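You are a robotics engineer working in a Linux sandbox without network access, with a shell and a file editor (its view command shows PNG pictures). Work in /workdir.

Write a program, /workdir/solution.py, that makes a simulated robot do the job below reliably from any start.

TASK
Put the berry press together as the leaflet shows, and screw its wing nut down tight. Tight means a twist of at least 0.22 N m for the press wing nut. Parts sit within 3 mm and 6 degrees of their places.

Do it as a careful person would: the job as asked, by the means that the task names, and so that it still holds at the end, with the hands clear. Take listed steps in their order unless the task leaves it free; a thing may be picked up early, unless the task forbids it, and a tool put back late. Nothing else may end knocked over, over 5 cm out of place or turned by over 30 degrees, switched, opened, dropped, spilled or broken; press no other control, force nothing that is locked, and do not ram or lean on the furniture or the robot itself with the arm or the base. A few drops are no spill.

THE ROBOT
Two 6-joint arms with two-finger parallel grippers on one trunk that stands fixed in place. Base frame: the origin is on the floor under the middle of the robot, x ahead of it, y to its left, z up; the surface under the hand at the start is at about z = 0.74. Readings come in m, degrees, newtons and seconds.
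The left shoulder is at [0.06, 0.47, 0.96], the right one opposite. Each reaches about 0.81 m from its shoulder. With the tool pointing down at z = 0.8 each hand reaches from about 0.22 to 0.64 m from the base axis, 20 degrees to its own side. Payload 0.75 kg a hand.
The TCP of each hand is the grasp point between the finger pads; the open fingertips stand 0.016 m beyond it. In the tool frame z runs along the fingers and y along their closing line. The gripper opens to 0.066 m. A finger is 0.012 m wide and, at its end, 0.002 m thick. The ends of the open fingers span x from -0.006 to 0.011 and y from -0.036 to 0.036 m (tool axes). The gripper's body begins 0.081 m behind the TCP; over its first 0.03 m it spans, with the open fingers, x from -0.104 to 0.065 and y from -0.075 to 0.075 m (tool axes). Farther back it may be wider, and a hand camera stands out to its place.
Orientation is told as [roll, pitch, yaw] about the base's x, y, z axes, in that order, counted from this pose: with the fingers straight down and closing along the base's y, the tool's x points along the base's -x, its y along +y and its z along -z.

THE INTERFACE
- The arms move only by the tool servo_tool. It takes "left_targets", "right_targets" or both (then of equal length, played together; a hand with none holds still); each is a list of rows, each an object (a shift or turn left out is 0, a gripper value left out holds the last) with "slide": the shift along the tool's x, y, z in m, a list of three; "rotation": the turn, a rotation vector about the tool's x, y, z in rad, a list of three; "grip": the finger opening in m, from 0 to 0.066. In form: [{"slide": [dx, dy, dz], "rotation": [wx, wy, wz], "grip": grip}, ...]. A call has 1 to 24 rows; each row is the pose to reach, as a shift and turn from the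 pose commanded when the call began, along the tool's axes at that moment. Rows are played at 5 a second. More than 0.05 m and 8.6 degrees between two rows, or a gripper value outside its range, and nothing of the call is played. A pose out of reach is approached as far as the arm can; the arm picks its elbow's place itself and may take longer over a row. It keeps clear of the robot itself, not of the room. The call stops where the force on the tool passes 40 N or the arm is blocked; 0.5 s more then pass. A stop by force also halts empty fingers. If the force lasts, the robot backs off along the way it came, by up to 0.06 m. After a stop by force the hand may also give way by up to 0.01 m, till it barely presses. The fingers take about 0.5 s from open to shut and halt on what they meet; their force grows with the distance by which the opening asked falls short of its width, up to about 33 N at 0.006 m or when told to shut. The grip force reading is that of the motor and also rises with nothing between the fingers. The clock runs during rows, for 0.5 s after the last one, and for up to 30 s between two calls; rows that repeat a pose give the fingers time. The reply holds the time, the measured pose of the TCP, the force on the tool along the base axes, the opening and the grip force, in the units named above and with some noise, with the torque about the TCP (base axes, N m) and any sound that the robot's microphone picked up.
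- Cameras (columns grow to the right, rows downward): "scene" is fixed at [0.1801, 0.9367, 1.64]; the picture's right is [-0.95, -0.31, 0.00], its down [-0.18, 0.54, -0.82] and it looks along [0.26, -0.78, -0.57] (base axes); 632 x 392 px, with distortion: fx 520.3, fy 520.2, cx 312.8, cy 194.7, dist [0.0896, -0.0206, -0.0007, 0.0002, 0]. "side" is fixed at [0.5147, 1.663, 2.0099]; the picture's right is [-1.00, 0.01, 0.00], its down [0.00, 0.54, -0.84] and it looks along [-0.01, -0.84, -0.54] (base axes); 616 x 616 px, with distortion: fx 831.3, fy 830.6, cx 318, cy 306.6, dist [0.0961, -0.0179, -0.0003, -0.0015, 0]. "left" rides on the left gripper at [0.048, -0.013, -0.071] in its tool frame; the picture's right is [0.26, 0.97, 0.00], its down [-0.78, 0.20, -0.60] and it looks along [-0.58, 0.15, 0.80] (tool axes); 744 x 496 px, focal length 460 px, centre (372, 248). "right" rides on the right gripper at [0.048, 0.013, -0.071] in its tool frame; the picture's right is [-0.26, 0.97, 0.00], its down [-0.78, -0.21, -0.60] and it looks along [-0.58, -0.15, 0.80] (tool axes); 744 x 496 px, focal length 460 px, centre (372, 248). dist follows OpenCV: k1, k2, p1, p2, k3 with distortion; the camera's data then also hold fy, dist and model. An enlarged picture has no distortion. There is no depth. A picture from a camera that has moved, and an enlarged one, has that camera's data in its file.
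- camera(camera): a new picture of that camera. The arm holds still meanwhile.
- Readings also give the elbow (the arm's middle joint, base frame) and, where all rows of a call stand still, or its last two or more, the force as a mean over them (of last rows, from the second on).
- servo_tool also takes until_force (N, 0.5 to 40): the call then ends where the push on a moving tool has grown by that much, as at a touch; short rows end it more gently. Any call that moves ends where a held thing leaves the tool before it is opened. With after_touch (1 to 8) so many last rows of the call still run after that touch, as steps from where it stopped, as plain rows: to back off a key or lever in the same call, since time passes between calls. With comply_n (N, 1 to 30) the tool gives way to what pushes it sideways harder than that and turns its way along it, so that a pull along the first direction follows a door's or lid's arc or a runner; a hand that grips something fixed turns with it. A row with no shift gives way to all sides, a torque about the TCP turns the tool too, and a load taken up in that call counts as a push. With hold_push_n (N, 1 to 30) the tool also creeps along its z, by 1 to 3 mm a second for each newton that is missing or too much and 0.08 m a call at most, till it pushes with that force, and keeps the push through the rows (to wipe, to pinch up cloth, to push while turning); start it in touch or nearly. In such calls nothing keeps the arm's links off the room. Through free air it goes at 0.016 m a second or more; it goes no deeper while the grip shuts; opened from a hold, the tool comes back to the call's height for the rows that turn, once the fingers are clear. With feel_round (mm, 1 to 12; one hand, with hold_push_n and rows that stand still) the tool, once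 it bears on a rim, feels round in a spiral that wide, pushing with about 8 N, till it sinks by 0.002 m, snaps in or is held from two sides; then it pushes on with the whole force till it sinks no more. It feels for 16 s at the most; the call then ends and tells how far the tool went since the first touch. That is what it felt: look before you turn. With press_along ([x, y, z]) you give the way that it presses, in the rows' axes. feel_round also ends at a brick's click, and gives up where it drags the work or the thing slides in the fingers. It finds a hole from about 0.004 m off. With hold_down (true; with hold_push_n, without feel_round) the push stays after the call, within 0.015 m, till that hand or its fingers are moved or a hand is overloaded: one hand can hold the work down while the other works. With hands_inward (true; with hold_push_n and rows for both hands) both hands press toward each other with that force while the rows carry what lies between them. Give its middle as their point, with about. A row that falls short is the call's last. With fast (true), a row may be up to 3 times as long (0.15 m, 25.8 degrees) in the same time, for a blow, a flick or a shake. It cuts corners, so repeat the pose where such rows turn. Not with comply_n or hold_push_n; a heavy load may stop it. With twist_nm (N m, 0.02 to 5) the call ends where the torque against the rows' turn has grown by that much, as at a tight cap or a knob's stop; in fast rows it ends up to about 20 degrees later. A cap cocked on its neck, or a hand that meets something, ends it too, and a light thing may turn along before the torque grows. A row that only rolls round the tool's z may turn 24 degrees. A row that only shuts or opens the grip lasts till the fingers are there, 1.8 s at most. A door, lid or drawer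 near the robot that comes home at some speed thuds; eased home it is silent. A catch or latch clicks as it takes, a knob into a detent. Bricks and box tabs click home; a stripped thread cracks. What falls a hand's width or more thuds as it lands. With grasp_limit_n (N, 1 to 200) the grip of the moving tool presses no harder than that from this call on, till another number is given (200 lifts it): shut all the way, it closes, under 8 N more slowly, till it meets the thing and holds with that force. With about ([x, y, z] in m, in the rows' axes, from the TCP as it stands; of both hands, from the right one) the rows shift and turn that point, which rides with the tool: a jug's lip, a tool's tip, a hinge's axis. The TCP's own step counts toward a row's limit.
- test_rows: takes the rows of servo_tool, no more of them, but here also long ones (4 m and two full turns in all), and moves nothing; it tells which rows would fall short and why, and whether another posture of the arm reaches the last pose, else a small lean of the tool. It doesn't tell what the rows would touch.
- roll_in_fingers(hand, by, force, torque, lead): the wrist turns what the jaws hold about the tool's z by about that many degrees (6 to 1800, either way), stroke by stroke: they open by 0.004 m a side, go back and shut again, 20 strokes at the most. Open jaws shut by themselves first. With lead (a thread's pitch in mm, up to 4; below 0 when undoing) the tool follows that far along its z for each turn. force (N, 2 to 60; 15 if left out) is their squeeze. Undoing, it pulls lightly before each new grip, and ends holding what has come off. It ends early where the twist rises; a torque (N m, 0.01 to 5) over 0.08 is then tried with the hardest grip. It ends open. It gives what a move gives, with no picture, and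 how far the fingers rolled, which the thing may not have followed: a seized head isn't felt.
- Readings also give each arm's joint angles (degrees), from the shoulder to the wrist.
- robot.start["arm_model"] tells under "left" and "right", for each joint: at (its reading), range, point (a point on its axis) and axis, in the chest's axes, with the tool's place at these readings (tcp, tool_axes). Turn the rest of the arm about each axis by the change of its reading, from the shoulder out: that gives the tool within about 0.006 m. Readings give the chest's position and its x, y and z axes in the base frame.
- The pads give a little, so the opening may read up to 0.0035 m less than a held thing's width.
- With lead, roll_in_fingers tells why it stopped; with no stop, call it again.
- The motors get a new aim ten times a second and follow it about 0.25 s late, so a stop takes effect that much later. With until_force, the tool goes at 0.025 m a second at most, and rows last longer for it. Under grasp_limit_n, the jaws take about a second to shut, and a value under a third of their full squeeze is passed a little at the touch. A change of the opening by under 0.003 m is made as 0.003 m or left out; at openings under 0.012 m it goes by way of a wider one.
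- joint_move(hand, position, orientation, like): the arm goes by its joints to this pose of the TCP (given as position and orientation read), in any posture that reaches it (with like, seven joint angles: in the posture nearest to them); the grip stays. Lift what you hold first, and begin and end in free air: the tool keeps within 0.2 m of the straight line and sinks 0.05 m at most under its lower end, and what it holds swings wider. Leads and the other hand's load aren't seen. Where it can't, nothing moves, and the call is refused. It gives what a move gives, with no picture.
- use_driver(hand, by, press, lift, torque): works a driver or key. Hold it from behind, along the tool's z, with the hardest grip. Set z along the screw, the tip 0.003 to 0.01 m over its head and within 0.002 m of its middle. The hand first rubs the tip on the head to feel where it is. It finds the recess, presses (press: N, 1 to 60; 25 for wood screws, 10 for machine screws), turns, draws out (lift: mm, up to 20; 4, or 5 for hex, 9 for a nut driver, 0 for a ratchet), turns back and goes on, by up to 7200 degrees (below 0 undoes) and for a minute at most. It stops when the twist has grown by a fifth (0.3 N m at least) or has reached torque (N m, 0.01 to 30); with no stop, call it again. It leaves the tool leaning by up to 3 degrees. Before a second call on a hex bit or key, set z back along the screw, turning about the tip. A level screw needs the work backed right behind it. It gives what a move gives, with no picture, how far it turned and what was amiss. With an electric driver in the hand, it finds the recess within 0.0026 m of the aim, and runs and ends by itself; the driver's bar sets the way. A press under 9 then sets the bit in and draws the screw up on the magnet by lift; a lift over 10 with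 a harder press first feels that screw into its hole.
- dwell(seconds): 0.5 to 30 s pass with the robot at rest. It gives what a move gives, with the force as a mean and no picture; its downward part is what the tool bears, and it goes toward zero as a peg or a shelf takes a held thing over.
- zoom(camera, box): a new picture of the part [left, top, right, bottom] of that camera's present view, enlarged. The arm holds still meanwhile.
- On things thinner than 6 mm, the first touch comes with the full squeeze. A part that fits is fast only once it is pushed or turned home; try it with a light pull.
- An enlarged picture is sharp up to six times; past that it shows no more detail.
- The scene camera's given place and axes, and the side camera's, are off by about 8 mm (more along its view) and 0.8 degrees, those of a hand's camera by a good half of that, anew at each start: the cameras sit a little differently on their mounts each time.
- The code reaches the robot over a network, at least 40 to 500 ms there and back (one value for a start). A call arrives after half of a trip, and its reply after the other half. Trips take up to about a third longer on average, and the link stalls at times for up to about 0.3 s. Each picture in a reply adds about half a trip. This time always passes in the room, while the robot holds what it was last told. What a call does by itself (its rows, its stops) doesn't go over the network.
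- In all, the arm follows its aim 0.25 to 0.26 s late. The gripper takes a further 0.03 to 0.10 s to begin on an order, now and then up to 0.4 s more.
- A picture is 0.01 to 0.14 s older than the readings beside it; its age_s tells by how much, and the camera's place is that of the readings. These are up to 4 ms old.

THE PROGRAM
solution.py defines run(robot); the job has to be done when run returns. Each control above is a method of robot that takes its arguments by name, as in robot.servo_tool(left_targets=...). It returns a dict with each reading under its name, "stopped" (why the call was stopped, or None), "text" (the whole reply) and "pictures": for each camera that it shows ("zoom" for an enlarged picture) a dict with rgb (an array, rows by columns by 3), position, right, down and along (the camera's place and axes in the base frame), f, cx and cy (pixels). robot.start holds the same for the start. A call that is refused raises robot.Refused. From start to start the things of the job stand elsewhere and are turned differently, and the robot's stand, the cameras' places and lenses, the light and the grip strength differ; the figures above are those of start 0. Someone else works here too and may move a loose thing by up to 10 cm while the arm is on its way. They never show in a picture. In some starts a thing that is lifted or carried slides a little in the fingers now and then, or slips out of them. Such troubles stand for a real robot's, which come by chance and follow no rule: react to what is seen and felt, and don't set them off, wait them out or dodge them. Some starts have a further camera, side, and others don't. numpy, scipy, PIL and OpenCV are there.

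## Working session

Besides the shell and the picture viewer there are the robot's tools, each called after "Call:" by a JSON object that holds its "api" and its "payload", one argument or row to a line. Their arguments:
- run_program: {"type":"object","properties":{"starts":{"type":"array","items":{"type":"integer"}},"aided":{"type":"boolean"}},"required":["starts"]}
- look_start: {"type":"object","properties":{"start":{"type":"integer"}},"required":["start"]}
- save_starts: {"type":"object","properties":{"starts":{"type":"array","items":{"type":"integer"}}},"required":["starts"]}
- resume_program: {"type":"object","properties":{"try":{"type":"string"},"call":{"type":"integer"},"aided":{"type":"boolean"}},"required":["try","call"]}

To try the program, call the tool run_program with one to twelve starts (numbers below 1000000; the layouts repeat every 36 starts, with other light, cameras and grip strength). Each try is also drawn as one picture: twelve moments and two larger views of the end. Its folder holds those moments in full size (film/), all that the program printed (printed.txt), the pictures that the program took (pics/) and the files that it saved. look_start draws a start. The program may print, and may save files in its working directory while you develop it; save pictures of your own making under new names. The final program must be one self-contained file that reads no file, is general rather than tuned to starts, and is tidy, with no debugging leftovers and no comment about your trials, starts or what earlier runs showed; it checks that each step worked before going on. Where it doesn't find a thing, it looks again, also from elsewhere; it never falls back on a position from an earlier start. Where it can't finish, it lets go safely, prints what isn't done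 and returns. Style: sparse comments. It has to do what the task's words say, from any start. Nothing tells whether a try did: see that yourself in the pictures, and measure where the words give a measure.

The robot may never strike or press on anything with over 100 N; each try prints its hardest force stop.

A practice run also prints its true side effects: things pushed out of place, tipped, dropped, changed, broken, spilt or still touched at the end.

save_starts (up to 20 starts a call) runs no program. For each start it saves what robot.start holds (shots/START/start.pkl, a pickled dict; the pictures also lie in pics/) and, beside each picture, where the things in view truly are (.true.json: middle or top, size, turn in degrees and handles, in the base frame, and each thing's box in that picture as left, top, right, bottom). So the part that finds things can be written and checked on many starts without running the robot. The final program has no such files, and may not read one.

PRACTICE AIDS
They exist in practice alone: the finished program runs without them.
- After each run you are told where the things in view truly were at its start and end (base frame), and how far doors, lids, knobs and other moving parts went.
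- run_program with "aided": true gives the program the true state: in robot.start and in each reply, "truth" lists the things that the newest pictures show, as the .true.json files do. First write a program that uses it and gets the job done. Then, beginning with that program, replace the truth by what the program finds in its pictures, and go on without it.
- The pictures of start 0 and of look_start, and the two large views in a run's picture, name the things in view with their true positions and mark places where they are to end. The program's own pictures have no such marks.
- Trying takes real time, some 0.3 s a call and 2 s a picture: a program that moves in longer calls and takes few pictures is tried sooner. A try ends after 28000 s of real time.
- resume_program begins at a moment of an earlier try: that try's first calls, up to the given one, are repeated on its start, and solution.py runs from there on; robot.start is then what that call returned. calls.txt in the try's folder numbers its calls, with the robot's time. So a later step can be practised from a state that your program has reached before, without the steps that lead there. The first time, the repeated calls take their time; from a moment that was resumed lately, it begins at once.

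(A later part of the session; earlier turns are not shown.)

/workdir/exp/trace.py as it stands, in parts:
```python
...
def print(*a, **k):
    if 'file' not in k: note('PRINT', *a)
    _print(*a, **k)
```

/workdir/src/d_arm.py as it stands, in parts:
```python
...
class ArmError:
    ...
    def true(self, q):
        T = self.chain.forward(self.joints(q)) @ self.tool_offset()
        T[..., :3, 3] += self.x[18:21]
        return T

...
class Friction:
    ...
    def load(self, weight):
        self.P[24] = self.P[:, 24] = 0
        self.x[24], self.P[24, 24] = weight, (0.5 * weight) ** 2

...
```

```bash
cd /workdir && cat src/g_cell.py
```

```text
# ---------------------------------------------------------------- the work cell and what is seen in it

def resting(T, mm, deg):
    """The covariance of a thing at T that may have been shifted or turned on its support."""
    A = np.kron(np.eye(2), T[:3, :3].T)
    return A @ spread([mm, mm, 0.3], [0.15, 0.15, deg]) @ A.T


class Thing(Body):
    """A part, with the covariance of its pose; its frame's origin is the middle of its foot."""

    def __init__(self, name, shape, symmetry=0.0):
        super().__init__(shape, Frame(np.eye(4)))
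        self.grasps, self.weight = [], 0.3
        self.name, self.symmetry, self.cov = name, symmetry, None
        self.middle = (shape.low + shape.high) / 2
        self.placed = False
        self.skin = shape.skin(0.009)

    @property
    def centre(self):
        return apply(self.frame.world, self.middle)

    def put(self, T, cov, parent=None):
        self.frame.parent, self.cov = parent, cov
        self.frame.T = np.array(T) if parent is None else inv(parent.world) @ T


class Eye:
    """A camera that stands in the room."""

    def __init__(self, robot, name):
        self.robot, self.name = robot, name
        picture = robot.start['pictures'][name]
        self.whole, self.bulge = View(picture), picture.get('dist', [0])[0]
        self.frame, self.cov = self.whole.frame, spread([10, 10, 14], 0.8)

    def picture(self, centre, radius):
        """An enlarged view of a ball, or None if that is out of sight."""
        whole = self.whole
        uv, depth = whole.project(centre)
        if not whole.inside(uv, 0):
            return None
        off = uv - whole.centre
        uv = whole.centre + off * (1 + self.bulge * (off @ off) / whole.f ** 2)
        half = whole.size * np.clip(radius * whole.f / depth / whole.size.min(), 1 / 12, 0.5)
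        uv = np.clip(uv, half, whole.size - half)
        reply = self.robot.zoom(camera=self.name, box=np.r_[uv - half, uv + half].tolist())
        return View(reply['pictures']['zoom'], self.frame)


class Cell:
    def __init__(self, robot):
        self.hands = []
        self.left, self.right = Hand(robot, 'left', self.hands), Hand(robot, 'right', self.hands)
        self.eyes = [Eye(robot, name) for name in ('scene', 'side') if name in robot.start['pictures']]
        self.table = TABLE
        self.base, self.rack = Thing('base', base_shape(), 2 * np.pi), Thing('rack', rack_shape(True), np.pi)
        self.grid = Thing('drain grid', turned_shape([(43.6, 4), (14, 20)], 6.6))
        self.hoop = Thing('basket hoop', hoop_shape(), np.pi)
        self.plate = Thing('pressing plate', turned_shape([(46.8, 11.5), (14.8, 85)], 6.6))
        self.block = Thing('pressing block', turned_shape([(25, 31)], 6.6, 8.6))
        self.collar = Thing('thrust collar', turned_shape([(19, 11)], 6.6, 8.6))
        self.nut = Thing('wing nut', nut_shape(), np.pi)
        self.parts = [self.grid, self.hoop, self.plate, self.block, self.collar, self.nut]
        self.staves = []
        self.things = [self.base, self.rack] + self.parts
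        self.trunk = Body(Shape(), Frame(np.eye(4)))
        self.trunk.shape.block(pose([-0.1, 0, 0.5]), [0.62, 1.4, 0.87])

    def other(self, hand):
        return self.right if hand is self.left else self.left

    def known(self):
        return [thing for thing in self.things if thing.cov is not None]

    def space(self, hand, ignore=(), width=None, load=None, others=None):
        obstacles = [t for t in self.known() if t is not hand.held and t not in ignore]
        if load is None and hand.held:
            load = apply(hand.held.frame.T, hand.held.skin)
        others = self.other(hand).bodies if others is None else others
        return Space(hand, obstacles + others + [self.trunk], self.table, width, load)

    def make_room(self, hand, poses):
        """Draws the other hand in if it stands near any of the poses."""
        load = apply(hand.held.frame.T, hand.held.skin) if hand.held else None
        near = Space(hand, self.other(hand).bodies, -np.inf, OPEN, load)
        if near.clearance(hand.error.solve(np.array(poses))).min() < 0.02:
            self.rest(self.other(hand))

    def go(self, hand, T, opening=None, polite=False):
        space = self.space(hand, width=opening and max(opening, hand.width))
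        route = space.route(hand.error.solve(T))
        if route:
            return space.travel(route, opening)
        if polite:
            raise Trouble('no free way for the %s arm' % hand.name)
        self.go(self.other(hand), self.rest_pose(self.other(hand)), polite=True)
        self.go(hand, T, opening, polite=True)

    def rest_pose(self, hand):
        """A drawn-in pose that hides the least of the table from the room's cameras."""
        area = np.array([[x, y, self.table + 0.05] for x in np.linspace(0.4, 0.75, 8) for y in np.linspace(-0.5, 0.3, 17)])
        side, options = np.sign(hand.chain.shoulder[1]), []
        for swing in side * np.radians([-15, 0, 15, 35] if side > 0 else [-15, 0, 12]):
            T = pose(hand.chain.shoulder + 0.2 * heading(swing) + 0.09 * EZ, leaning(swing, 5 * DEG))
            parts = zip([link.shape for link in hand.links] + [PALM], hand.chain.links(hand.chain.inverse(T)))
            hidden = sum(shape.hides(apply(inv(F), eye.frame.T[:3, 3]), apply(inv(F), area), 0.01).sum()
                         for shape, F in parts for eye in self.eyes)
            options.append((hidden + side * swing, T))
        return min(options, key=lambda option: option[0])[1]

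    def rest(self, hand):
        self.go(hand, self.rest_pose(hand))

    def zooms(self, centre, radius):
        return [view for view in (eye.picture(centre, radius) for eye in self.eyes) if view]

    def stage(self, views, subjects, fingers=()):
        """Tells each view what to fit and what only hides; gives the frames that may move."""
        marks = [t for t in (self.base, self.rack) if t.cov is not None and t not in subjects]
        scenery = self.known() + [body for hand in self.hands for body in hand.bodies]
        free = {thing.frame: thing.cov for thing in subjects}
        for view in views:
            owner = next((hand for hand in self.hands if view.frame is hand.camera), None)
            view.bodies = marks + list(subjects) + [f for h in fingers if h is not owner for f in h.fingers]
            view.screens = [b for b in scenery if b not in view.bodies + (owner.links + owner.bodies[-1:] if owner else [])]
        for hand in self.hands:
            if hand in fingers or hand.held in subjects or any(v.frame is hand.camera for v in views):
                free[hand.tool] = hand.error.covariance(hand.q)
        for eye in self.eyes:
            if any(view.frame is eye.frame for view in views):
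                free[eye.frame] = eye.cov + spread(0.1, 0.005)
        return free

    def see(self, views, subjects=(), fingers=(), least=0.45, reach=None, keep=True):
        """Fits the views and takes over the result, unless too few of the expected edges were there."""
        free = self.stage(views, subjects, fingers)
        before = {frame: frame.T.copy() for frame in free}
        for seed in range(3):
            fit = Fit(views, free).run(reach, seed)
            shares = [fit.share(body) for body in subjects] or [fit.share()]
            good = all(share > least and amount > 12 for share, amount in shares)
            if good and keep:
                break
            fit.result = {frame: frame.T for frame in free}
            for frame, T in before.items():
                frame.T = T.copy()
            if not keep:
                return fit
        else:
            return None
        places = [thing.frame.world for thing in subjects]
        for hand in self.hands:
            if hand.tool in free:
                hand.error.learn(hand.q, hand.tool.T, fit.covariance(hand.tool))
                hand.refresh()
        for eye in self.eyes:
            if eye.frame in free:
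                eye.cov = fit.covariance(eye.frame)
        for thing, T in zip(subjects, places):
            thing.put(T, fit.covariance(thing.frame), thing.frame.parent)
        return fit

    def viewpoints(self, hand, point, distances=(0.22, 0.28), slopes=(35, 50), near=None, others=None):
        """Reachable, free tool poses whose camera sees a point above its fingertips; the handiest first."""
        space, found = self.space(hand, width=OPEN, others=others), []
        near = hand.q if near is None else hand.error.solve(near)
        towards = np.arctan2(*(point - hand.chain.shoulder)[1::-1])
        sight = unit(mm(0, 0, 45) - hand.camera.T[:3, 3])
        rise = np.arctan2(-sight[0], sight[2])
        for bearing in towards + np.radians(range(-75, 76, 15)):
            for distance in distances:
                for slope in np.radians(slopes):
                    R = leaning(bearing, np.pi / 2 - slope - rise)
                    T = pose(point - R @ (hand.camera.T[:3, 3] + distance * sight), R)
                    room, clear = space.rate(T[None])
                    if room > 3 * DEG and clear > 0.025:
                        found.append((space.length(near, hand.error.solve(T)), T))
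        return [T for _, T in sorted(found, key=lambda item: item[0])]

    def calibrate(self, hand):
        """Finds where the camera truly sits on the hand, from the fingers in its picture."""
        for attempt in range(6):
            view = hand.picture()
            view.bodies = hand.fingers
            hand.camera.T = hand.given_mount.copy()
            if Fit([view], {hand.camera: spread([3, 3, 6], 0.35)}).run(80, attempt).share()[0] > 0.8:
                return
            self.go(hand, shifted(self.rest_pose(hand), [0.05 + 0.03 * attempt, 0, -0.015 * attempt]))
        raise Trouble('the %s camera does not show its fingers' % hand.name)

    def search(self, thing, view, middle, radius, rests=None, spacing=2.5 * MM):
        """Looks for a thing on the table in one view, and takes over the best place that fits."""
        depth = view.project(middle)[1]
        finder = Finder(view, np.clip(0.65 * spacing * view.f / depth, 1, 12))
        if rests is None:
            rests = [upright((0, 0, 0), a) for a in np.arange(0, thing.symmetry or 0.1, 15 * DEG)]
        was, best, thing.cov = (thing.frame.world, thing.cov), (0.66, None), None
        self.stage([view], [])
        for score, T in finder.best(thing.shape, rests, np.r_[middle[:2], self.table], radius, spacing):
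            if score < 0.24:
                break
            thing.put(T, resting(T, 5, 8))
            fit = self.see([view], [thing], reach=4 * spacing * view.f / depth, keep=False)
            share, amount = fit.share(thing)
            view.bodies, view.screens = [thing], []
            share *= min(1, 1.4 * amount / view.edges(thing, whole=True)[4].sum())
            if share > best[0]:
                best = share, fit.result[thing.frame]
        if best[1] is not None:
            thing.put(best[1], resting(best[1], 5, 8))
            if self.see([view], [thing], reach=4 * spacing * view.f / depth):
                return True
        thing.put(*was)
        return False

    def prospects(self, places, radius):
        """Views of the places, one after another: from the room's cameras, then from the hands."""
        for eye in self.eyes:
            for place in places:
                view = eye.picture(place, radius)
                if view:
                    yield view, place
        for pick in (0, -1):
            for place in places:
                hand = self.left if place[1] > 0 else self.right
                poses = self.viewpoints(hand, place, (0.28, 0.34), (50, 62))
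                if poses:
                    self.go(hand, poses[pick])
                    yield hand.picture(), place

    def locate(self, things, places, radius=0.15, spacing=2.5 * MM):
        """Finds things that stand on the table near any of the places."""
        missing = list(things)
        for view, place in self.prospects(places, radius):
            for thing in list(missing):
                if self.search(thing, view, place, 1.6 * radius, spacing=spacing):
                    missing.remove(thing)
            if not missing:
                return
        raise Trouble('cannot find the ' + ', the '.join(thing.name for thing in missing))

    def survey(self):
        for hand in self.hands:
            hand.anchor()
            self.rest(hand)
            self.calibrate(hand)
        area = [np.array([x, y, self.table]) for y in (0, -0.25, 0.25, -0.45, 0.45) for x in (0.5, 0.68)]
        self.locate([self.base], area, 0.2, 5 * MM)
        self.table = self.base.frame.T[2, 3]
        for eye in self.eyes:
            eye.cov = spread([10, 10, 14], 0.8)
            for radius in (0.25, 0.14):
                view = eye.picture(self.base.centre, radius)
                if view:
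                    self.see([view])
        for hand in self.hands:
            self.train(hand)
        self.locate([self.rack], area[4:] + area[:4], 0.2, 5 * MM)
        self.go(self.left, self.viewpoints(self.left, self.rack.centre, (0.28, 0.34))[0])
        self.rack.cov = resting(self.rack.frame.T, 2, 0.5)
        self.see([self.left.picture()] + self.zooms(self.rack.centre, 0.2), [self.rack])
        self.rest(self.left)
        self.unpack()
        self.locate(self.parts, area[2:4] + area[6:8] + area[:2] + area[4:6] + area[8:])

    def unpack(self):
        """Tells the staves apart from their rack."""
        self.rack.shape = rack_shape()
        for x, y in RACK_SLOTS:
            self.staves.append(Thing('stave', stave_shape(), np.pi))
            self.staves[-1].put(self.rack.frame.T @ upright([x, y, RACK_FLOOR], np.pi / 2), spread(0.7, 0.5))
        self.things += self.staves

    def train(self, hand):
        """Learns the arm's errors from a few different views of the press's base."""
        point, seen = apply(self.base.frame.T, [0, 0, FLOOR]), []
        for _ in range(8):
            poses = self.viewpoints(hand, point, (0.26, 0.32), (38, 55))
            if seen:
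                Q = hand.error.solve(np.array(poses))
                poses = [poses[np.argmax(np.linalg.norm(Q[:, None] - seen, axis=2).min(1))]]
            self.go(hand, poses[0])
            seen.append(hand.q)
            if self.see([hand.picture()], least=0.6) and len(seen) >= 3:
                return self.rest(hand)
        raise Trouble('the %s hand cannot make out the base' % hand.name)
```

```bash
cd /workdir && cat src/h_handling.py src/i_job.py src/j_nut.py
```

```text
# ---------------------------------------------------------------- picking up and setting down

PAD = mm(3.3, 0, 9)
UNLOADED = np.zeros((0, 3))


class Grasp:
    """The tool's pose in a thing's frame, with the fingers' pads at a point of it."""

    def __init__(self, at, towards, tilt, width, spare):
        R = leaning(towards, tilt)
        self.T, self.tilt = pose(at - R @ PAD, R), tilt
        self.width, self.opening = width, min(width + 2 * spare, OPEN)
        self.release = min(width + 12 * MM, OPEN)


class Seat:
    """Where a thing is to stand.

    entry: how far above that its foot meets what guides it; aside: where it waits to be measured;
    drop: how far above it may be let go where the hand has no room; stroke: how far it is then screwed on.
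    """

    def __init__(self, T, entry=0.0, aside=(0, 0, 0), drop=0.0, stroke=0.0):
        self.T, self.entry, self.aside, self.drop, self.stroke = T, entry, np.array(aside, float), drop, stroke

    def raised(self, height, turn=0.0):
        return shifted(self.T, EZ * height) @ upright((0, 0, 0), turn)


def backed(T, distance):
    return T @ pose(-EZ * distance)


def way_out(T):
    return shifted(backed(T, 0.03), EZ * 0.008)


def merit(room, clear):
    if room < 0 or clear < 1.5 * MM:
        return -np.inf
    return -np.exp(-room / (7 * DEG)) - np.exp(-clear / (5 * MM))


def first(option):
    return option[0]


class Handling(Cell):
    def turns(self, thing):
        return np.arange(0, 2 * np.pi - 0.01, thing.symmetry or 10 * DEG)

    def best_pick(self, hand, thing, grasp, T=None):
        """The merit and the tool's pose of the best way to take a thing that stands at T."""
        T = thing.frame.world if T is None else T
        others = self.space(hand, [thing], grasp.opening, UNLOADED, [])
        others.table -= 5 * MM
        own = Space(hand, [Body(thing.shape, Frame(T))], -np.inf, grasp.opening)
        best = -np.inf, None
        for turn in self.turns(thing):
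            at = T @ upright((0, 0, 0), turn) @ grasp.T
            way = np.array([backed(at, 0.045), backed(at, 0.022), at, shifted(at, EZ * 0.035)])
            score = merit(*others.rate(way))
            if score > best[0] and own.rate(way[:3])[1] > 0:
                best = score, at
        return best

    def way_down(self, grip, seat, turn, drop):
        heights = np.linspace(seat.entry + 8 * MM, drop, 2 + int(seat.entry / 0.03))
        way = [seat.raised(z, turn) @ grip for z in heights]
        way += [seat.raised(drop, turn - a) @ grip for a in np.arange(seat.stroke, 0, -0.4)[::-1]]
        return np.array([shifted(way[0], seat.aside)] + way + [way_out(way[-1])])

    def best_turn(self, hand, thing, grip, opening, seat):
        """The merit, the turn and the height of release of the best way to set a thing on its seat."""
        space = self.space(hand, [thing], opening, UNLOADED, [])
        space.table -= 5 * MM
        best = -np.inf, None, None
        for turn in np.arange(0, 2 * np.pi, 10 * DEG) if seat.stroke else self.turns(thing):
            for drop in np.arange(0, seat.drop + MM, 4 * MM):
                room, clear = space.rate(self.way_down(grip, seat, turn, drop))
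                score = merit(room, clear) - drop / 0.08
                if score > best[0]:
                    best = score, turn, drop
                if room < 0 or clear > 12 * MM:
                    break
        return best

    def check_place(self, hand, thing, mm, deg, least):
        thing.cov = resting(thing.frame.world, mm, deg)
        if not self.see([hand.picture()], [thing], least=least):
            raise Lost('the %s is not where it was' % thing.name)

    def look_over(self, hand, thing, near):
        """Checks from a safe distance, on the way to a pose, that a thing still stands in its place."""
        for T in self.viewpoints(hand, thing.centre, (0.2, 0.25), (30, 45), near, [])[:1]:
            self.make_room(hand, [T])
            self.go(hand, T, OPEN)
            self.check_place(hand, thing, 3, 3, 0.6)

    def take(self, hand, thing, grasp):
        """Takes a standing thing and lifts it a little."""
        at = self.best_pick(hand, thing, grasp)[1]
        self.make_room(hand, [at, backed(at, 0.045)])
        self.look_over(hand, thing, at)
        at = self.best_pick(hand, thing, grasp)[1]
        if at is None:
            raise Trouble('no way to take the ' + thing.name)
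        grip = inv(thing.frame.world) @ at
        self.go(hand, backed(at, 0.045), grasp.opening)
        self.check_place(hand, thing, 2, 2, 0.5)
        hand.hold = grasp
        hand.glide(backed(thing.frame.world @ grip, 0.02))
        self.check_place(hand, thing, 1.5, 1.5, 0.45)
        at = thing.frame.world @ grip
        hand.glide(at, relax=False)
        hand.settle(apply(at, PAD), PAD, 1.0 * MM, 1.2 * MM, 3)
        hand.relax()
        hand.grip(0, 5)
        if not -4.5 * MM < hand.width - grasp.width < 2.5 * MM:
            raise Lost('the fingers missed the ' + thing.name)
        across = hand.tool.T[:3, 1]
        T = shifted(thing.frame.world, across * (across @ (apply(hand.tool.T, PAD) - apply(at, PAD))))
        thing.put(T, spread(0.7, 1), hand.tool)
        hand.held = thing
        hand.friction.load(thing.weight)
        hand.glide(shifted(hand.tool.T, EZ * 0.035), 0.005, free=False)
        self.feel(hand)

    def loosened(self, hand, mm, deg):
        """The covariance of a held thing that may have slid along the pads or swung between them."""
        back = inv(hand.held.frame.T)
        R, o = back[:3, :3], apply(back, PAD)
        A = np.block([[R, np.cross(o, R.T).T], [np.zeros((3, 3)), R]])
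        return A @ spread([mm, 0.3 * mm, mm], [0.4 * deg, deg, 0.4 * deg]) @ A.T

    def feel(self, hand):
        if not hand.holding():
            raise Lost('the %s slipped out of the fingers' % hand.held.name)

    def post(self, watcher, thing, point, way):
        """Brings a hand to where it has a good view of a thing near a point, clear of the other's way."""
        hand = self.other(watcher)
        others = hand.bodies + [b for T in way[[1, len(way) // 2, -2, -1]] for b in hand.bodies_at(T)]
        options, was = [], watcher.tool.T
        poses = self.viewpoints(watcher, point, (0.21, 0.27), (22, 38, 52), others=others)
        if self.space(watcher, others=others).clearance(watcher.q) > 0.02:
            poses.append(was)
        for T in poses:
            watcher.tool.T = T
            seen = self.in_sight(thing, watcher.camera, watcher.lens_data)
            sight = unit((point - watcher.camera.world[:3, 3]) * [1, 1, 0])
            across = np.linalg.norm(np.cross(sight, unit(hand.tool.T[:3, 2] * [1, 1, 0])))
            score = np.sqrt(seen[0] * (20 + min(seen[1], 500))) * (0.7 + across)
            options.append((score * (1.3 if T is was else 1), T))
        watcher.tool.T = was
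        best = max(options, key=first, default=(0, self.rest_pose(watcher)))[1]
        if best is not was:
            self.go(watcher, best, OPEN, polite=True)

    def in_sight(self, thing, frame, lens):
        """How much of a thing and of the base a camera would show."""
        probe = copy.copy(self.eyes[0].whole)
        probe.frame, (probe.f, probe.size, probe.centre) = frame, lens
        self.stage([probe], [thing])
        return [probe.edges(body)[4].sum() for body in (thing, self.base)]

    def room_view(self, thing):
        """An enlarged picture from the fixed camera that has the better sight of a thing."""
        def sight(eye):
            return self.in_sight(thing, eye.frame, (4 * eye.whole.f, 4 * eye.whole.size, 4 * eye.whole.centre))[0]

        centre = thing.centre + 0.05 * unit(self.base.centre - thing.centre)
        view = max(self.eyes, key=sight).picture(centre, 0.12)
        return [view] if view else []

    def all_views(self, thing):
        return [hand.picture() for hand in self.hands] + self.room_view(thing)

    def watch(self, hand, mm, deg):
        """Measures where the held thing is, with all cameras."""
        thing = hand.held
        self.feel(hand)
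        views, known = self.all_views(thing), thing.cov
        for scale, least in ((1, 0.68), (4, 0.6), (9, 0.55)):
            thing.cov = known + self.loosened(hand, scale * mm, scale * deg)
            if self.see(views, [thing], least=least):
                return
        raise Trouble('cannot make out the %s in the hand' % thing.name)

    def hover(self, hand, seat):
        """Brings the held thing to just above the entry of its seat; gives the turn and the drop."""
        thing, height = hand.held, seat.entry + 11 * MM

        def plan():
            _, turn, drop = self.best_turn(hand, thing, inv(thing.frame.T), hand.hold.release, seat)
            if turn is None:
                raise Trouble('no way to set the %s down' % thing.name)
            return turn, drop

        turn, drop = plan()
        way = self.way_down(inv(thing.frame.T), seat, turn, drop)
        self.make_room(hand, way)
        self.go(hand, shifted(way[0], EZ * 8 * MM))
        self.post(self.other(hand), thing, apply(seat.raised(height), thing.middle * 0.5) - EZ * 0.02, way)
        self.watch(hand, 1.5, 3)
        if thing.symmetry:
            turn = plan()[0]
        for _ in range(4):
            hand.glide(seat.raised(height, turn) @ inv(thing.frame.T))
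            self.watch(hand, 0.5, 0.7)
            off = np.abs(gap(seat.raised(height, turn), thing.frame.world))
            if off[:3].max() < 5 * MM and off[3:].max() < 2 * DEG:
                break
        hand.glide(seat.raised(height - 6 * MM, turn) @ inv(thing.frame.T), relax=False)
        hand.settle(seat.raised(height - 6 * MM)[:3, 3], thing.frame.T[:3, 3])
        return turn, drop

    def set_down(self, hand, seat):
        thing = hand.held
        turn, drop = self.hover(hand, seat)
        for _ in range(3):
            if all(hand.lower(seat.raised(height)[:3, 3], thing.frame.T[:3, 3], pace, 0.5 * MM) < 3 * MM
                   for height, pace in ((max(seat.entry - 24 * MM, drop), 4 * MM), (drop, 8 * MM))):
                break
            hand.relax()
            self.watch(hand, 1.5, 3)
            off = gap(seat.raised(0, turn), thing.frame.world)
            self.note(hand, drop, seat)
            if off[2] < max(seat.drop, 3 * MM) and np.hypot(*off[3:5]) < 4 * DEG:
                break
            if off[2] > seat.entry - 0.012:
                raise Trouble('the %s does not go in' % thing.name)
            hand.lift(6 * MM)
            hand.glide(seat.raised(off[2] + 6 * MM, turn) @ inv(thing.frame.T), 0.003, free=False)
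        else:
            raise Trouble('the %s does not go down' % thing.name)
        self.note(hand, drop, seat)
        self.let_go(hand)
        thing.put(seat.raised(0, turn), spread(1, 1))

    def let_go(self, hand):
        if hand.held:
            hand.held.put(hand.held.frame.world, hand.held.cov)
        hand.held = None
        hand.friction.load(0)
        hand.relax()
        hand.grip(hand.hold.release)
        hand.glide(way_out(hand.tool.T), 0.005)
        hand.hold = None

    def note(self, *args):
        pass


# ---------------------------------------------------------------- the job

def grasps(at, towards, width, spare, tilts):
    return [Grasp(mm(*at), towards * DEG, tilt * DEG, width * MM, spare * MM) for tilt in tilts]


class Job(Handling):
    def __init__(self, robot):
        super().__init__(robot)
        self.grid.grasps = grasps((0, 0, 16), 0, 28, 10, np.arange(45, 61, 2.5))
        self.plate.grasps = grasps((0, 0, 76), 0, 29.6, 10, range(30, 51, 4))
        self.block.grasps = grasps((0, 0, 21), 0, 50, 8, range(20, 61, 5))
        self.collar.grasps = grasps((0, 0, 11.5), 0, 38, 10, range(20, 56, 5))
        self.hoop.grasps = [g for way in (90, -90) for g in grasps((59.8, 0, 29), way, 5.9, 8, range(10, 51, 5))]
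        self.nut.grasps = grasps((0, 0, 12.5), 0, 25.6, 8, range(30, 61, 5))
        self.grid.weight, self.hoop.weight, self.plate.weight, self.block.weight, self.collar.weight = 0.8, 1.5, 4.5, 0.5, 0.7
        self.stave_grasps = grasps((0, 0, 100), 0, 9.9, 7, range(10, 66, 5))

    def unpack(self):
        super().unpack()
        for stave in self.staves:
            stave.grasps = self.stave_grasps

    def on_rod(self, height, drop=0.0):
        return Seat(self.base.frame.T @ pose(EZ * height), ROD_TOP - height, drop=drop)

    def socket(self, angle):
        T = self.base.frame.T @ upright((0, 0, 0), angle * DEG)
        return Seat(T @ upright([SOCKET_RADIUS, 0, FLOOR], np.pi / 2), SOCKET_TOP - FLOOR, 0.025 * T[:3, 0])

    def spots(self, thing):
        """Seats on the bare table between the arms and the press."""
        radius = np.hypot(*thing.skin[:, :2].T).max()
        edge = self.base.frame.T[:3, 3] - EX * (0.16 + radius)
        for aside in (0.05, 0.0, -0.05):
            place = edge + EY * aside
            others = [t for t in self.known() if t is not thing]
            if all(t.shape.distance(apply(inv(t.frame.world), [place + EZ * 0.005]))[0] > radius + 0.03 for t in others):
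                for yaw in np.arange(0, thing.symmetry or 0.1, 15 * DEG):
                    yield Seat(upright(place, yaw))

    def plan(self, thing, seat):
        """The hand, the grasp and the next seat: the final one, or a spot from where it is within reach."""
        ways = [(hand, grasp) for hand in self.hands for grasp in thing.grasps]
        sets = [self.best_turn(hand, thing, g.T, g.release, seat)[0] - 0.3 * (g.tilt - 0.55) ** 2 for hand, g in ways]
        picks = [self.best_pick(hand, thing, grasp)[0] for hand, grasp in ways]
        direct = np.add(sets, picks)
        options = [(direct.max(), *ways[direct.argmax()], seat)]
        if direct.max() < max(sets) - 1.0:
            firsts, seconds = ([i for i in np.argsort(scores)[::-1][:n] if scores[i] > -np.inf]
                               for scores, n in ((picks, 8), (sets, 3)))
            for spot in self.spots(thing):
                onward = max([sets[i] + self.best_pick(*ways[i][:1], thing, ways[i][1], spot.T)[0] for i in seconds],
                             default=-np.inf)
                for i in firsts:
                    hand, grasp = ways[i]
                    if onward + picks[i] - 0.7 > max(options, key=first)[0]:
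                        score = self.best_turn(hand, thing, grasp.T, grasp.release, spot)[0]
                        options.append((onward + picks[i] + score - 0.7, hand, grasp, spot))
        best = max(options, key=first)
        if best[0] == -np.inf:
            raise Trouble('the %s is out of reach' % thing.name)
        return best[1:]

    def sits(self, thing, seat):
        """Whether the pictures show the thing on the seat."""
        turn = np.round(yaw_of(inv(seat.T) @ thing.frame.world) / np.pi) * np.pi
        T = seat.raised(0, turn)
        thing.put(T, spread(1.5, 2))
        if not self.see(self.all_views(thing), [thing], least=0.62):
            return False
        off = np.abs(gap(T, thing.frame.world))
        return np.linalg.norm(off[:3]) < 2.8 * MM and np.linalg.norm(off[3:5 + bool(thing.symmetry)]) < 5 * DEG

    def back_off(self, hand, seat):
        """Gets a hand that met with trouble into free air."""
        if hand.holding():
            foot = hand.held.frame.world[:3, 3] - seat.T[:3, 3]
            rise = seat.entry + 0.015 - foot[2] if np.hypot(*foot[:2]) < 0.015 else 0.0
            hand.lift(max(rise, 0.01))
        elif hand.hold:
            self.let_go(hand)
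        hand.anchor()

    def find(self, thing, seat):
        """Looks for a thing that has been moved or has fallen."""
        place = np.r_[thing.centre[:2], self.table]
        was, thing.cov = thing.frame.world, None
        for hand in self.hands:
            self.rest(hand)
        if np.hypot(*(place - seat.T[:3, 3])[:2]) < 0.03 and seat.entry and self.sits(thing, seat):
            return
        thing.put(was, None)
        self.locate([thing], [place] + [place + 0.15 * heading(a) for a in np.radians([0, 90, 180, 270])])

    def fit(self, thing, seat):
        """Brings a thing to its seat, by way of the table where need be, and makes up for mishaps."""
        hand, goal, mishaps = self.right, seat, 0
        while not thing.placed:
            try:
                if thing.cov is None:
                    self.find(thing, seat)
                    goal = seat
                    if np.linalg.norm(gap(seat.T, thing.frame.world)[:3]) < 3 * MM:
                        thing.placed = True
                        break
                if not hand.held:
                    hand, grasp, goal = self.plan(thing, seat)
                    self.take(hand, thing, grasp)
                self.set_down(hand, goal)
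                if goal is seat:
                    thing.placed = self.sits(thing, seat)
                    if not thing.placed:
                        raise Lost('the %s does not sit in its place' % thing.name)
            except Trouble as trouble:
                print(trouble)
                mishaps += 1
                if mishaps > 7:
                    raise
                lost = isinstance(trouble, Lost) or (hand.held and not hand.holding())
                self.back_off(hand, goal)
                if lost:
                    thing.cov = None

    def next_stave(self):
        """The stave in the rack that stands nearest to the left arm's side."""
        return max((s for s in self.staves if not s.placed), key=lambda s: 3 * s.centre[1] - s.centre[0])


# ---------------------------------------------------------------- the wing nut

TIP = mm(3.3, 0, 14)
WING_RADIUS, WING_HEIGHT = 24 * MM, 26 * MM


def circling(centre, R, angles):
    """Tool poses, all turned alike, with the shut fingertips on the circle of the nut's wings."""
    return np.array([pose(centre + WING_RADIUS * heading(a) + EZ * WING_HEIGHT - R @ TIP, R) for a in angles])


class Press(Job):
    def bearing(self, hand, point):
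        return np.arctan2(*(point - hand.chain.shoulder)[1::-1])

    def nudge(self, hand):
        """Pushes a wing of the nut round on the table, till the wings line up with the arm."""
        nut = self.nut

        def plan(tilt, way):
            T = nut.frame.world
            towards = self.bearing(hand, T[:3, 3])
            off = way * ((way * (yaw_of(T) - towards)) % np.pi)
            angles = np.linspace(off + way * 40 * DEG, max(20 * DEG, abs(off) - 65 * DEG) * way, 14)
            arc = circling(T[:3, 3] - EZ * 2 * MM, leaning(towards, tilt), towards + angles)
            poses = np.array([shifted(arc[0], EZ * 0.035), *arc, shifted(arc[-1], EZ * 0.03)])
            return merit(*self.space(hand, [nut], 0.0, others=[]).rate(poses)) - abs(off) - 0.3 * tilt, poses

        choice = max([(t * DEG, way) for t in range(25, 66, 5) for way in (1, -1)], key=lambda c: plan(*c)[0])
        score, poses = plan(*choice)
        if score == -np.inf:
            raise Trouble('the wing nut is out of reach')
        self.make_room(hand, poses)
        self.look_over(hand, nut, poses[0])
        self.go(hand, plan(*choice)[1][0], OPEN)
        self.check_place(hand, nut, 2, 2, 0.5)
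        poses = plan(*choice)[1]
        hand.grip(0)
        hand.glide(poses[1])
        hand.follow(hand.error.solve(poses[2:-1]), free=False)
        hand.glide(poses[-1])
        nut.cov = None
```

```bash
cd /workdir && cat exp/trace.py exp/e6.py build.py t.sh last.sh off.py tmp/plan4.py dev.py; ls exp tmp runs
```

```text
# ---- dev tracer
import pickle, time as _time, sys as _sys
np.set_printoptions(precision=2, suppress=True, linewidth=200)
class Trace:
    dump = (); n = 0; calls = 0; truth = {}; t = 0; save = True; verbose = False; cell = None
_out = open('trace.txt', 'w')
def note(*a):
    print('[%d %.0fs]' % (Trace.calls, Trace.t), *a, file=_out, flush=True)
def fmt(d): return '(%s | %s)' % (' '.join('%.1f' % (x / MM) for x in d[:3]), ' '.join('%.1f' % (x / DEG) for x in d[3:]))
def overlay(view):
    im = view.rgb[..., ::-1].copy()
    cols = [(0, 255, 0), (255, 255, 0), (255, 0, 255), (0, 255, 255), (255, 128, 0)]
    for k, b in enumerate(view.bodies):
        for u in view.edges(b)[2]: cv2.circle(im, (int(u[0] * 16), int(u[1] * 16)), 9, cols[k % 5], -1, cv2.LINE_AA, 4)
    return im
class Spy:
    def __init__(s, robot): s.r = robot; s.start = robot.start; s.Refused = robot.Refused; s.take(robot.start)
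    def take(s, r):
        Trace.t = r.get('time_s', Trace.t)
        if r.get('truth'):
            Trace.last = r['truth']
            for t in r['truth']: Trace.truth[t['name']] = t
    def __getattr__(s, name):
        f = getattr(s.r, name)
        def g(**k):
            Trace.calls += 1
            r = f(**k); s.take(r)
            if r.get('stopped'): note('STOPPED', name, r['stopped'])
            txt = r.get('text', '')
            for line in txt.split('\n'):
                if any(w in line.lower() for w in ('sound', 'heard', 'thud', 'click', 'crack', 'slid', 'left the')): note('TEXT', line)
            return r
        return g
def owner(cell, frame):
    for h in cell.hands:
        if frame is h.camera or frame is h.tool: return h.name
    for e in cell.eyes:
        if frame is e.frame: return e.name
    for t in cell.things:
        if frame is t.frame: return t.name
    return '?'
_see = Cell.see
def see(self, views, subjects=(), *a, **k):
    frames = [h.tool for h in self.hands] + [e.frame for e in self.eyes] + [t.frame for t in subjects]
    before = [f.T.copy() for f in frames]; t0 = _time.time()
    pre = state(self) if k.get('keep', True) else None
    fit = _see(self, views, subjects, *a, **k)
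    caller = _sys._getframe(1).f_code.co_name
    if pre and (fit is None or caller in Trace.dump):
        pickle.dump((pre, [(owner(self, v.frame), cv2.imencode('.png', v.rgb)[1], v.f, v.centre) for v in views], [self.things.index(t) for t in subjects], a, k, fit and state(self)), open('see%03d.pkl' % (Trace.n + 1), 'wb'))
    if k.get('keep', True):
        Trace.n += 1
        moved = ['%s%s' % (owner(self, f), fmt(gap(b, f.T))) for f, b in zip(frames, before) if np.abs(f.T - b).max() > 1e-9]
        sh = 'FAILED' if fit is None else ' '.join('%s/%s:%.2f(%d)' % (owner(self, v.frame)[:2], owner(self, b.frame)[-5:], s, n) for (v, b), (s, n) in fit.support.items())
        note('see#%d' % Trace.n, _sys._getframe(1).f_code.co_name, sh, '>', ' '.join(moved), '%.1fs' % (_time.time() - t0))
        if Trace.save:
            for v in views: cv2.imwrite('v%03d_%s.jpg' % (Trace.n, owner(self, v.frame)), overlay(v), [1, 88])
    elif Trace.verbose:
        note('   try', subjects[0].name, '%.2f(%d)' % fit.share(subjects[0]), np.round(fit.result[subjects[0].frame][:3, 3] * 1000))
    return fit
Cell.see = see
def in_base(cell, thing):
    D = inv(cell.base.frame.T) @ thing.frame.world
    return 'xyz %s yaw %.1f tilt %.1f' % (np.round(D[:3, 3] * 1000, 1), yaw_of(D) / DEG, tilt_of(D) / DEG)

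def _note(self, hand, height, seat):
    note('   lower to %.0f:' % (height / MM), fmt(gap(seat.T, hand.held.frame.world)), 'F', hand.force, 'w %.1f' % (hand.width / MM), 'load %.1f' % hand.friction.x[24])
Handling.note = _note
def wrap_method(cls, name, after=None):
    f = getattr(cls, name)
    def g(self, *a, **k):
        t0 = _time.time()
        r = f(self, *a, **k)
        if after: after(self, r, _time.time() - t0, *a, **k)
        return r
    setattr(cls, name, g)
wrap_method(Hand, 'grip', lambda h, r, t, w, *a: note('grip', h.name, '%.0f -> %.1f' % (w / MM, r / MM), h.squeeze, 'q', np.round(h.q / DEG)))
wrap_method(Job, 'plan', lambda c, r, t, th, seat: note('plan', th.name, r[0].name, 'tilt %.0f' % (r[1].tilt / DEG), 'direct' if r[2] is seat else 'via %s yaw %.0f' % (r[2].T[:2, 3], yaw_of(r[2].T) / DEG), '%.1fs' % t))
wrap_method(Job, 'sits', lambda c, r, t, th, seat: note('SITS', r, th.name, in_base(c, th), truth_of(c, th)))
def truth_of(cell, thing):
    c = thing.centre - cell.base.frame.T[:3, 3]
    c = cell.base.frame.T[:3, :3].T @ c
    cands = [t for t in getattr(Trace, 'last', []) if thing.name in t['name']]
    if not cands: return 'no truth'
    t = min(cands, key=lambda t: np.linalg.norm(np.array(t['centre']) - [.53, -.05, .74] - c))
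    return 'TRUE %s yaw %s tilt %s; believed %s' % (np.round((np.array(t['centre']) - [.53, -.05, .74]) * 1000), t['yaw'], t['tilt'], np.round(c * 1000, 1))

HAND_KEYS = ('angles', 'width', 'squeeze', 'force', 'torque', 'q', 'aim')
def state(cell):
    return copy.deepcopy(dict(calls=Trace.calls, n=Trace.n, table=cell.table, start=Trace.start_path,
             hands=[dict(ex=h.error.x, eP=h.error.P, el=h.error.last, fx=h.friction.x, fP=h.friction.P, cam=h.camera.T,
                         held=h.held and cell.things.index(h.held), hold=h.hold and vars(h.hold), **{k: getattr(h, k) for k in HAND_KEYS}) for h in cell.hands],
             eyes=[(e.frame.T, e.cov) for e in cell.eyes],
             things=[(t.name, t.frame.T, t.cov, t.placed) for t in cell.things], extra=getattr(cell, 'extra', None)))
def snap(cell, tag):
    pickle.dump(state(cell), open('snap_%s.pkl' % tag, 'wb'))
    note('SNAP', tag, 'call', Trace.calls)
def begin(robot, cls, path=None):
    import os
    if path is None:
        Trace.start_path = None
        pickle.dump(dict(robot.start), open('start.pkl', 'wb'))
        return cls(Spy(robot))
    s = pickle.load(open(path, 'rb'))
    Trace.start_path = s['start'] or os.path.join(os.path.dirname(path), 'start.pkl')
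    spy = Spy(robot); spy.start = pickle.load(open(Trace.start_path, 'rb'))
    cell = cls(spy)
    restore(cell, s)
    return cell
def restore(cell, s):
    Trace.calls, Trace.n, cell.table, cell.extra = s['calls'], s['n'], s['table'], s['extra']
    if len(s['things']) > len(cell.things):
        cell.rack.cov = spread(1, 1); cell.unpack()
    for t, (name, T, cov, placed) in zip(cell.things, s['things']):
        t.frame.T, t.cov, t.placed = T, cov, placed
    for e, (T, cov) in zip(cell.eyes, s['eyes']): e.frame.T, e.cov = T, cov
    for h, d in zip(cell.hands, s['hands']):
        h.error.x, h.error.P, h.error.last, h.friction.x, h.friction.P, h.camera.T = (d[k] for k in ('ex', 'eP', 'el', 'fx', 'fP', 'cam'))
        if len(h.friction.x) == 24: h.friction.x, h.friction.P = np.r_[h.friction.x, 0], np.pad(h.friction.P, (0, 1))
        for k in HAND_KEYS: setattr(h, k, d[k])
        for finger, side in zip(h.fingers, (1, -1)): finger.frame.T = pose(EY * side * h.width / 2)
        h.refresh()
        if d['held'] is not None:
            h.held = cell.things[d['held']]; h.held.frame.parent = h.tool
        if d['hold']:
            h.hold = Grasp.__new__(Grasp); vars(h.hold).update(d['hold'])
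def _slide(h, r, t, target, point=(0, 0, 0), *a, **k):
    if Trace.slides: note('      slide miss', np.round((apply(h.tool.T, point) - target) / MM, 1), 'z %.1f' % ((apply(h.tool.T, point)[2] - TABLE) / MM), 'F', h.force, 'w %.1f' % (h.width / MM))
Trace.slides = False
wrap_method(Hand, 'slide', _slide)

_print = print
def print(*a, **k):
    if 'file' not in k: note('PRINT', *a)
    _print(*a, **k)

def run(robot):
    cell = begin(robot, Job, '/workdir/runs/019_start0/snap_stave140.pkl')
    t0 = _time.time()
    Trace.slides = True; Trace.dump = ('watch', 'sits')
    cell.fit(cell.hoop, Seat(cell.base.frame.T @ upright([0, 0, FLOOR + STAVE[2] - HOOP_LEDGE], np.pi / 2), HOOP_LEDGE))
    snap(cell, 'hoop')
    for th, z in ((cell.plate, 60), (cell.block, 145), (cell.collar, 177)):
        cell.fit(th, cell.on_rod(z * MM, 12 * MM * (th is cell.plate)))
        snap(cell, th.name.split()[1])
        note('real', _time.time() - t0)
import sys,glob
# python3 build.py [extra files...]  -> solution.py
parts=sorted(glob.glob('/workdir/src/[a-y]_*.py'))+(sys.argv[1:] or ['/workdir/src/z_run.py'])
open('/workdir/solution.py','w').write(''.join(open(p).read() for p in parts))
#!/bin/bash
# t.sh rundir [pattern-to-drop]
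grep -v "search\|train\|survey s${2:+\\|$2}" $1/trace.txt | cut -c1-${W:-200}
#!/bin/bash
ls -d /workdir/runs/* | tail -1
# offline cell from true places
exec(open('/workdir/dev.py').read())
class R:
    def __init__(s,i): s.start=pickle.load(open(f'/workdir/shots/{i}/start.pkl','rb'))
def truths(i):
    out={}
    for f in glob.glob(f'/workdir/shots/{i}/pics/*.true.json'):
        d=json.load(open(f))
        for t in (d if isinstance(d,list) else d.get('things',[])): out[t['name']]=t
    return out
def park(cell,h): h.read(cell.rest_pose(h))
def offline(i,cls=None):
    cell=(cls or Handling)(R(i))
    cell.base.put(upright([.53,-.05,.74]),spread(1,1)); cell.rack.put(upright([.55,.22,.74]),spread(1,1)); cell.unpack()
    tr=truths(i)
    for t in cell.parts:
        k=[v for n,v in tr.items() if t.name in n]
        if k: t.put(upright([*k[0]['centre'][:2],.74],k[0]['yaw']*DEG),spread(1,1))
    for h in cell.hands: park(cell,h)
    return cell
exec(open('/workdir/off.py').read())
def built(i):
    cell=offline(i,Press)
    cell.grid.put(cell.on_rod(FLOOR).T,spread(1,1))
    for s,a in zip(cell.staves,range(20,360,40)): s.put(cell.socket(a).T,spread(1,1))
    cell.hoop.put(cell.base.frame.T@upright([0,0,FLOOR+STAVE[2]-HOOP_LEDGE],np.pi/2),spread(1,1))
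    for th,z in ((cell.plate,60),(cell.block,145),(cell.collar,177)): th.put(cell.on_rod(z*MM).T,spread(1,1))
    return cell
if __name__=='__main__':
  cell=built(0); h=cell.right; th=cell.nut
  for stroke in (60,90,120,150):
    seat=Seat(cell.base.frame.T@pose(EZ*(ROD_TOP-3*MM)),3*MM,stroke=stroke*DEG)
    print(stroke,[ (round(g.tilt/DEG),)+tuple(np.round([m[0],(m[1] or 0)/DEG],2).tolist()) for g in th.grasps for m in [cell.best_turn(h,th,g.T,g.release,seat)]])
  for i in range(0,36,2):
    t=truths(i).get('press wing nut')
    if not t: continue
    p=np.array([*t['centre'][:2],.74]); b=cell.bearing(h,p); row=[]
    for off in range(-90,90,15):
        th.put(upright(p,b+off*DEG),spread(1,1))
        row.append(max((cell.best_pick(h,th,g)[0],round(g.tilt/DEG)) for g in th.grasps))
    print(i,'r %.3f off %.0f'%(np.linalg.norm((p-h.chain.shoulder)[:2]),wrap(t['yaw']*DEG-b,np.pi)/DEG),' '.join('%.1f@%d'%r if r[0]>-9 else '   -   ' for r in row))
import glob,pickle,os,time,json
from mont import mont
for _f in sorted(glob.glob('/workdir/src/[a-y]_*.py')): exec(compile(open(_f).read(),_f,'exec'))
np.set_printoptions(precision=4,suppress=True,linewidth=170)
def draw(view,scale=1.0,crop=None,col=None):
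    im=cv2.resize(view.rgb[...,::-1],None,fx=scale,fy=scale,interpolation=cv2.INTER_CUBIC)
    cols=[(0,255,0),(255,255,0),(255,0,255),(0,255,255),(255,128,0)]
    for k,b in enumerate(view.bodies):
        uv=view.edges(b)[2]
        for u in (uv+.5)*scale-.5: cv2.circle(im,(int(u[0]*16),int(u[1]*16)),int(10*max(1,scale*.6)),cols[k%5],-1,cv2.LINE_AA,4)
    if crop: im=im[int(crop[1]*scale):int(crop[3]*scale),int(crop[0]*scale):int(crop[2]*scale)]
    return im
def shape_fit(make,par,names,views,free,iters=6,widths=(2.5,1.5,1,.8),sig=2.0,verbose=True):
    """make(par)->dict key->Shape ; bodies carry .key ; par in mm"""
    def setp(p):
        S=make(p)
        for v in views:
            for b in v.bodies+v.screens:
                if hasattr(b,'key'): b.shape=S[b.key]
        return S
    p0=dict(par); fit=Fit(views,free)
    for it in range(iters):
        S=setp(par); J,w,E=fit.sample(int(2*widths[0])+2)
        base=[(v,b,sl,v.edges(b)) for v,b,sl in fit.groups]
        K=np.zeros((len(J),len(names)))
        for j,n in enumerate(names):
            for h in (1e-3,-1e-3):
                q=dict(par); q[n]+=h; S2=make(q)
                if all(len(S2[k].edges)==len(S[k].edges) for k in S): break
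            setp(q)
            for v,b,sl,e in base:
                K[sl,j]=((v.edges(b,e[0])[2]-e[2])*e[3]).sum(1)/h
        setp(par)
        A=np.c_[J,K]; n=J.shape[1]; info=np.zeros((A.shape[1],)*2); info[:n,:n]=fit.info; info[n:,n:]=np.eye(len(names))/sig**2
        off=np.r_[fit.offset(),[par[k]-p0[k] for k in names]]
        where,clear=Fit.peaks(E); d=np.zeros(A.shape[1])
        for width in np.repeat(widths if it<iters-2 else widths[-2:],3):
            miss=where-(A@d)[:,None]; like=clear*np.exp(-.5*(miss/width)**2); tot=like.sum(1); k=w*tot/(tot+.12)
            H=(A.T*k)@A+info; pull=(like*miss).sum(1)/(tot+1e-9)
            d+=np.linalg.solve(H,A.T@(k*pull)-info@(d+off))
        fit.move(d[:n])
        for j,k_ in enumerate(names): par[k_]+=d[n+j]
    setp(par); sd=np.sqrt(np.diag(np.linalg.inv(H)))[n:]
    if verbose: print(' '.join(f'{k}={par[k]:.2f}({s:.2f})' for k,s in zip(names,sd)), 'rms',np.sqrt((k*pull**2).sum()/k.sum()).round(2),'inl',(k.sum()/w.sum()).round(2))
    return fit
exp:
e1.py
e2.py
e3.py
e4.py
e5.py
e6.py
trace.py

runs:
003_start1
004_start0
005_start0
006_start0
006_start17
006_start25
007_start0
007_start17
008_start17
008_start5
009_start0
010_start0
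011_start0
012_start0
013_start0
014_start0
015_start0
016_start17
017_start0
018_start0
019_start0
019_start1
020_start0
021_start0

tmp:
allpar.pkl
an1.pkl
an1.py
an2.py
basepar.pkl
exp1.py
f2.py
fitall.py
fitbase.py
fitfinger.py
fitnut.py
fpar.pkl
kp.py
m.png
m1.png
m2.png
plan2.py
plan3.py
plan4.py
plan_staves.py
t.py
t2.py
tri.py
```

```bash
cd /workdir && ls runs/021_start0 | head -30; ls runs/021_start0/film; ls pics start0/pics; cat runs/021_start0/printed.txt | tail -5; tail -5 runs/021_start0/calls.txt; python3 -c "
import json,glob
for f in sorted(glob.glob('shots/0/pics/*scene*.true.json')):
    d=json.load(open(f))
    for t in (d if isinstance(d,list) else d.get('things',[])): 
        if 'stave' not in t['name']: print(t)
"
```

```text
calls.txt
film
film.png
pics
printed.txt
see118.pkl
see119.pkl
see120.pkl
see121.pkl
see125.pkl
see126.pkl
see127.pkl
see131.pkl
see132.pkl
see133.pkl
see134.pkl
see135.pkl
see139.pkl
see140.pkl
see141.pkl
snap_block.pkl
snap_collar.pkl
snap_hoop.pkl
snap_plate.pkl
solution.py
trace.txt
v115_right.jpg
v116_right.jpg
v117_right.jpg
v118_left.jpg
00_1188s.png
01_1188s.png
02_1252s.png
03_1252s.png
04_1319s.png
05_1319s.png
06_1389s.png
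07_1389s.png
08_1462s.png
09_1462s.png
10_1478s.png
11_1478s.png
pics:

start0/pics:
000_left.json
000_left.png
000_right.json
000_right.png
000_scene.json
000_scene.png
000_side.json
000_side.png
865 1474.5 s servo_tool
866 1477.4 s servo_tool
867 1477.6 s camera
868 1477.8 s camera
869 1478.1 s zoom
{'name': 'drain grid', 'centre': [0.641, -0.251, 0.75], 'size': [0.088, 0.088, 0.02], 'yaw': -78.0, 'tilt': 0, 'foot_top_z': [0.74, 0.76], 'box': [281, 186, 306, 203]}
{'name': 'basket hoop', 'centre': [0.449, -0.254, 0.758], 'size': [0.137, 0.137, 0.037], 'yaw': -88.0, 'tilt': 0, 'foot_top_z': [0.74, 0.777], 'box': [335, 183, 382, 221]}
{'name': 'pressing plate', 'centre': [0.497, -0.409, 0.783], 'size': [0.094, 0.094, 0.085], 'yaw': -74.0, 'tilt': 0, 'foot_top_z': [0.74, 0.825], 'box': [341, 150, 371, 183]}
{'name': 'pressing block', 'centre': [0.632, -0.366, 0.756], 'size': [0.05, 0.05, 0.032], 'yaw': -81.0, 'tilt': 0, 'foot_top_z': [0.74, 0.772], 'box': [303, 163, 319, 180]}
{'name': 'thrust collar', 'centre': [0.597, -0.468, 0.745], 'size': [0.038, 0.038, 0.011], 'yaw': -83.0, 'tilt': 0, 'foot_top_z': [0.74, 0.751], 'box': [326, 156, 337, 165]}
{'name': 'press wing nut', 'centre': [0.724, -0.395, 0.758], 'size': [0.067, 0.027, 0.035], 'yaw': -124.0, 'tilt': 0, 'foot_top_z': [0.74, 0.775], 'box': [279, 154, 296, 169]}
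```

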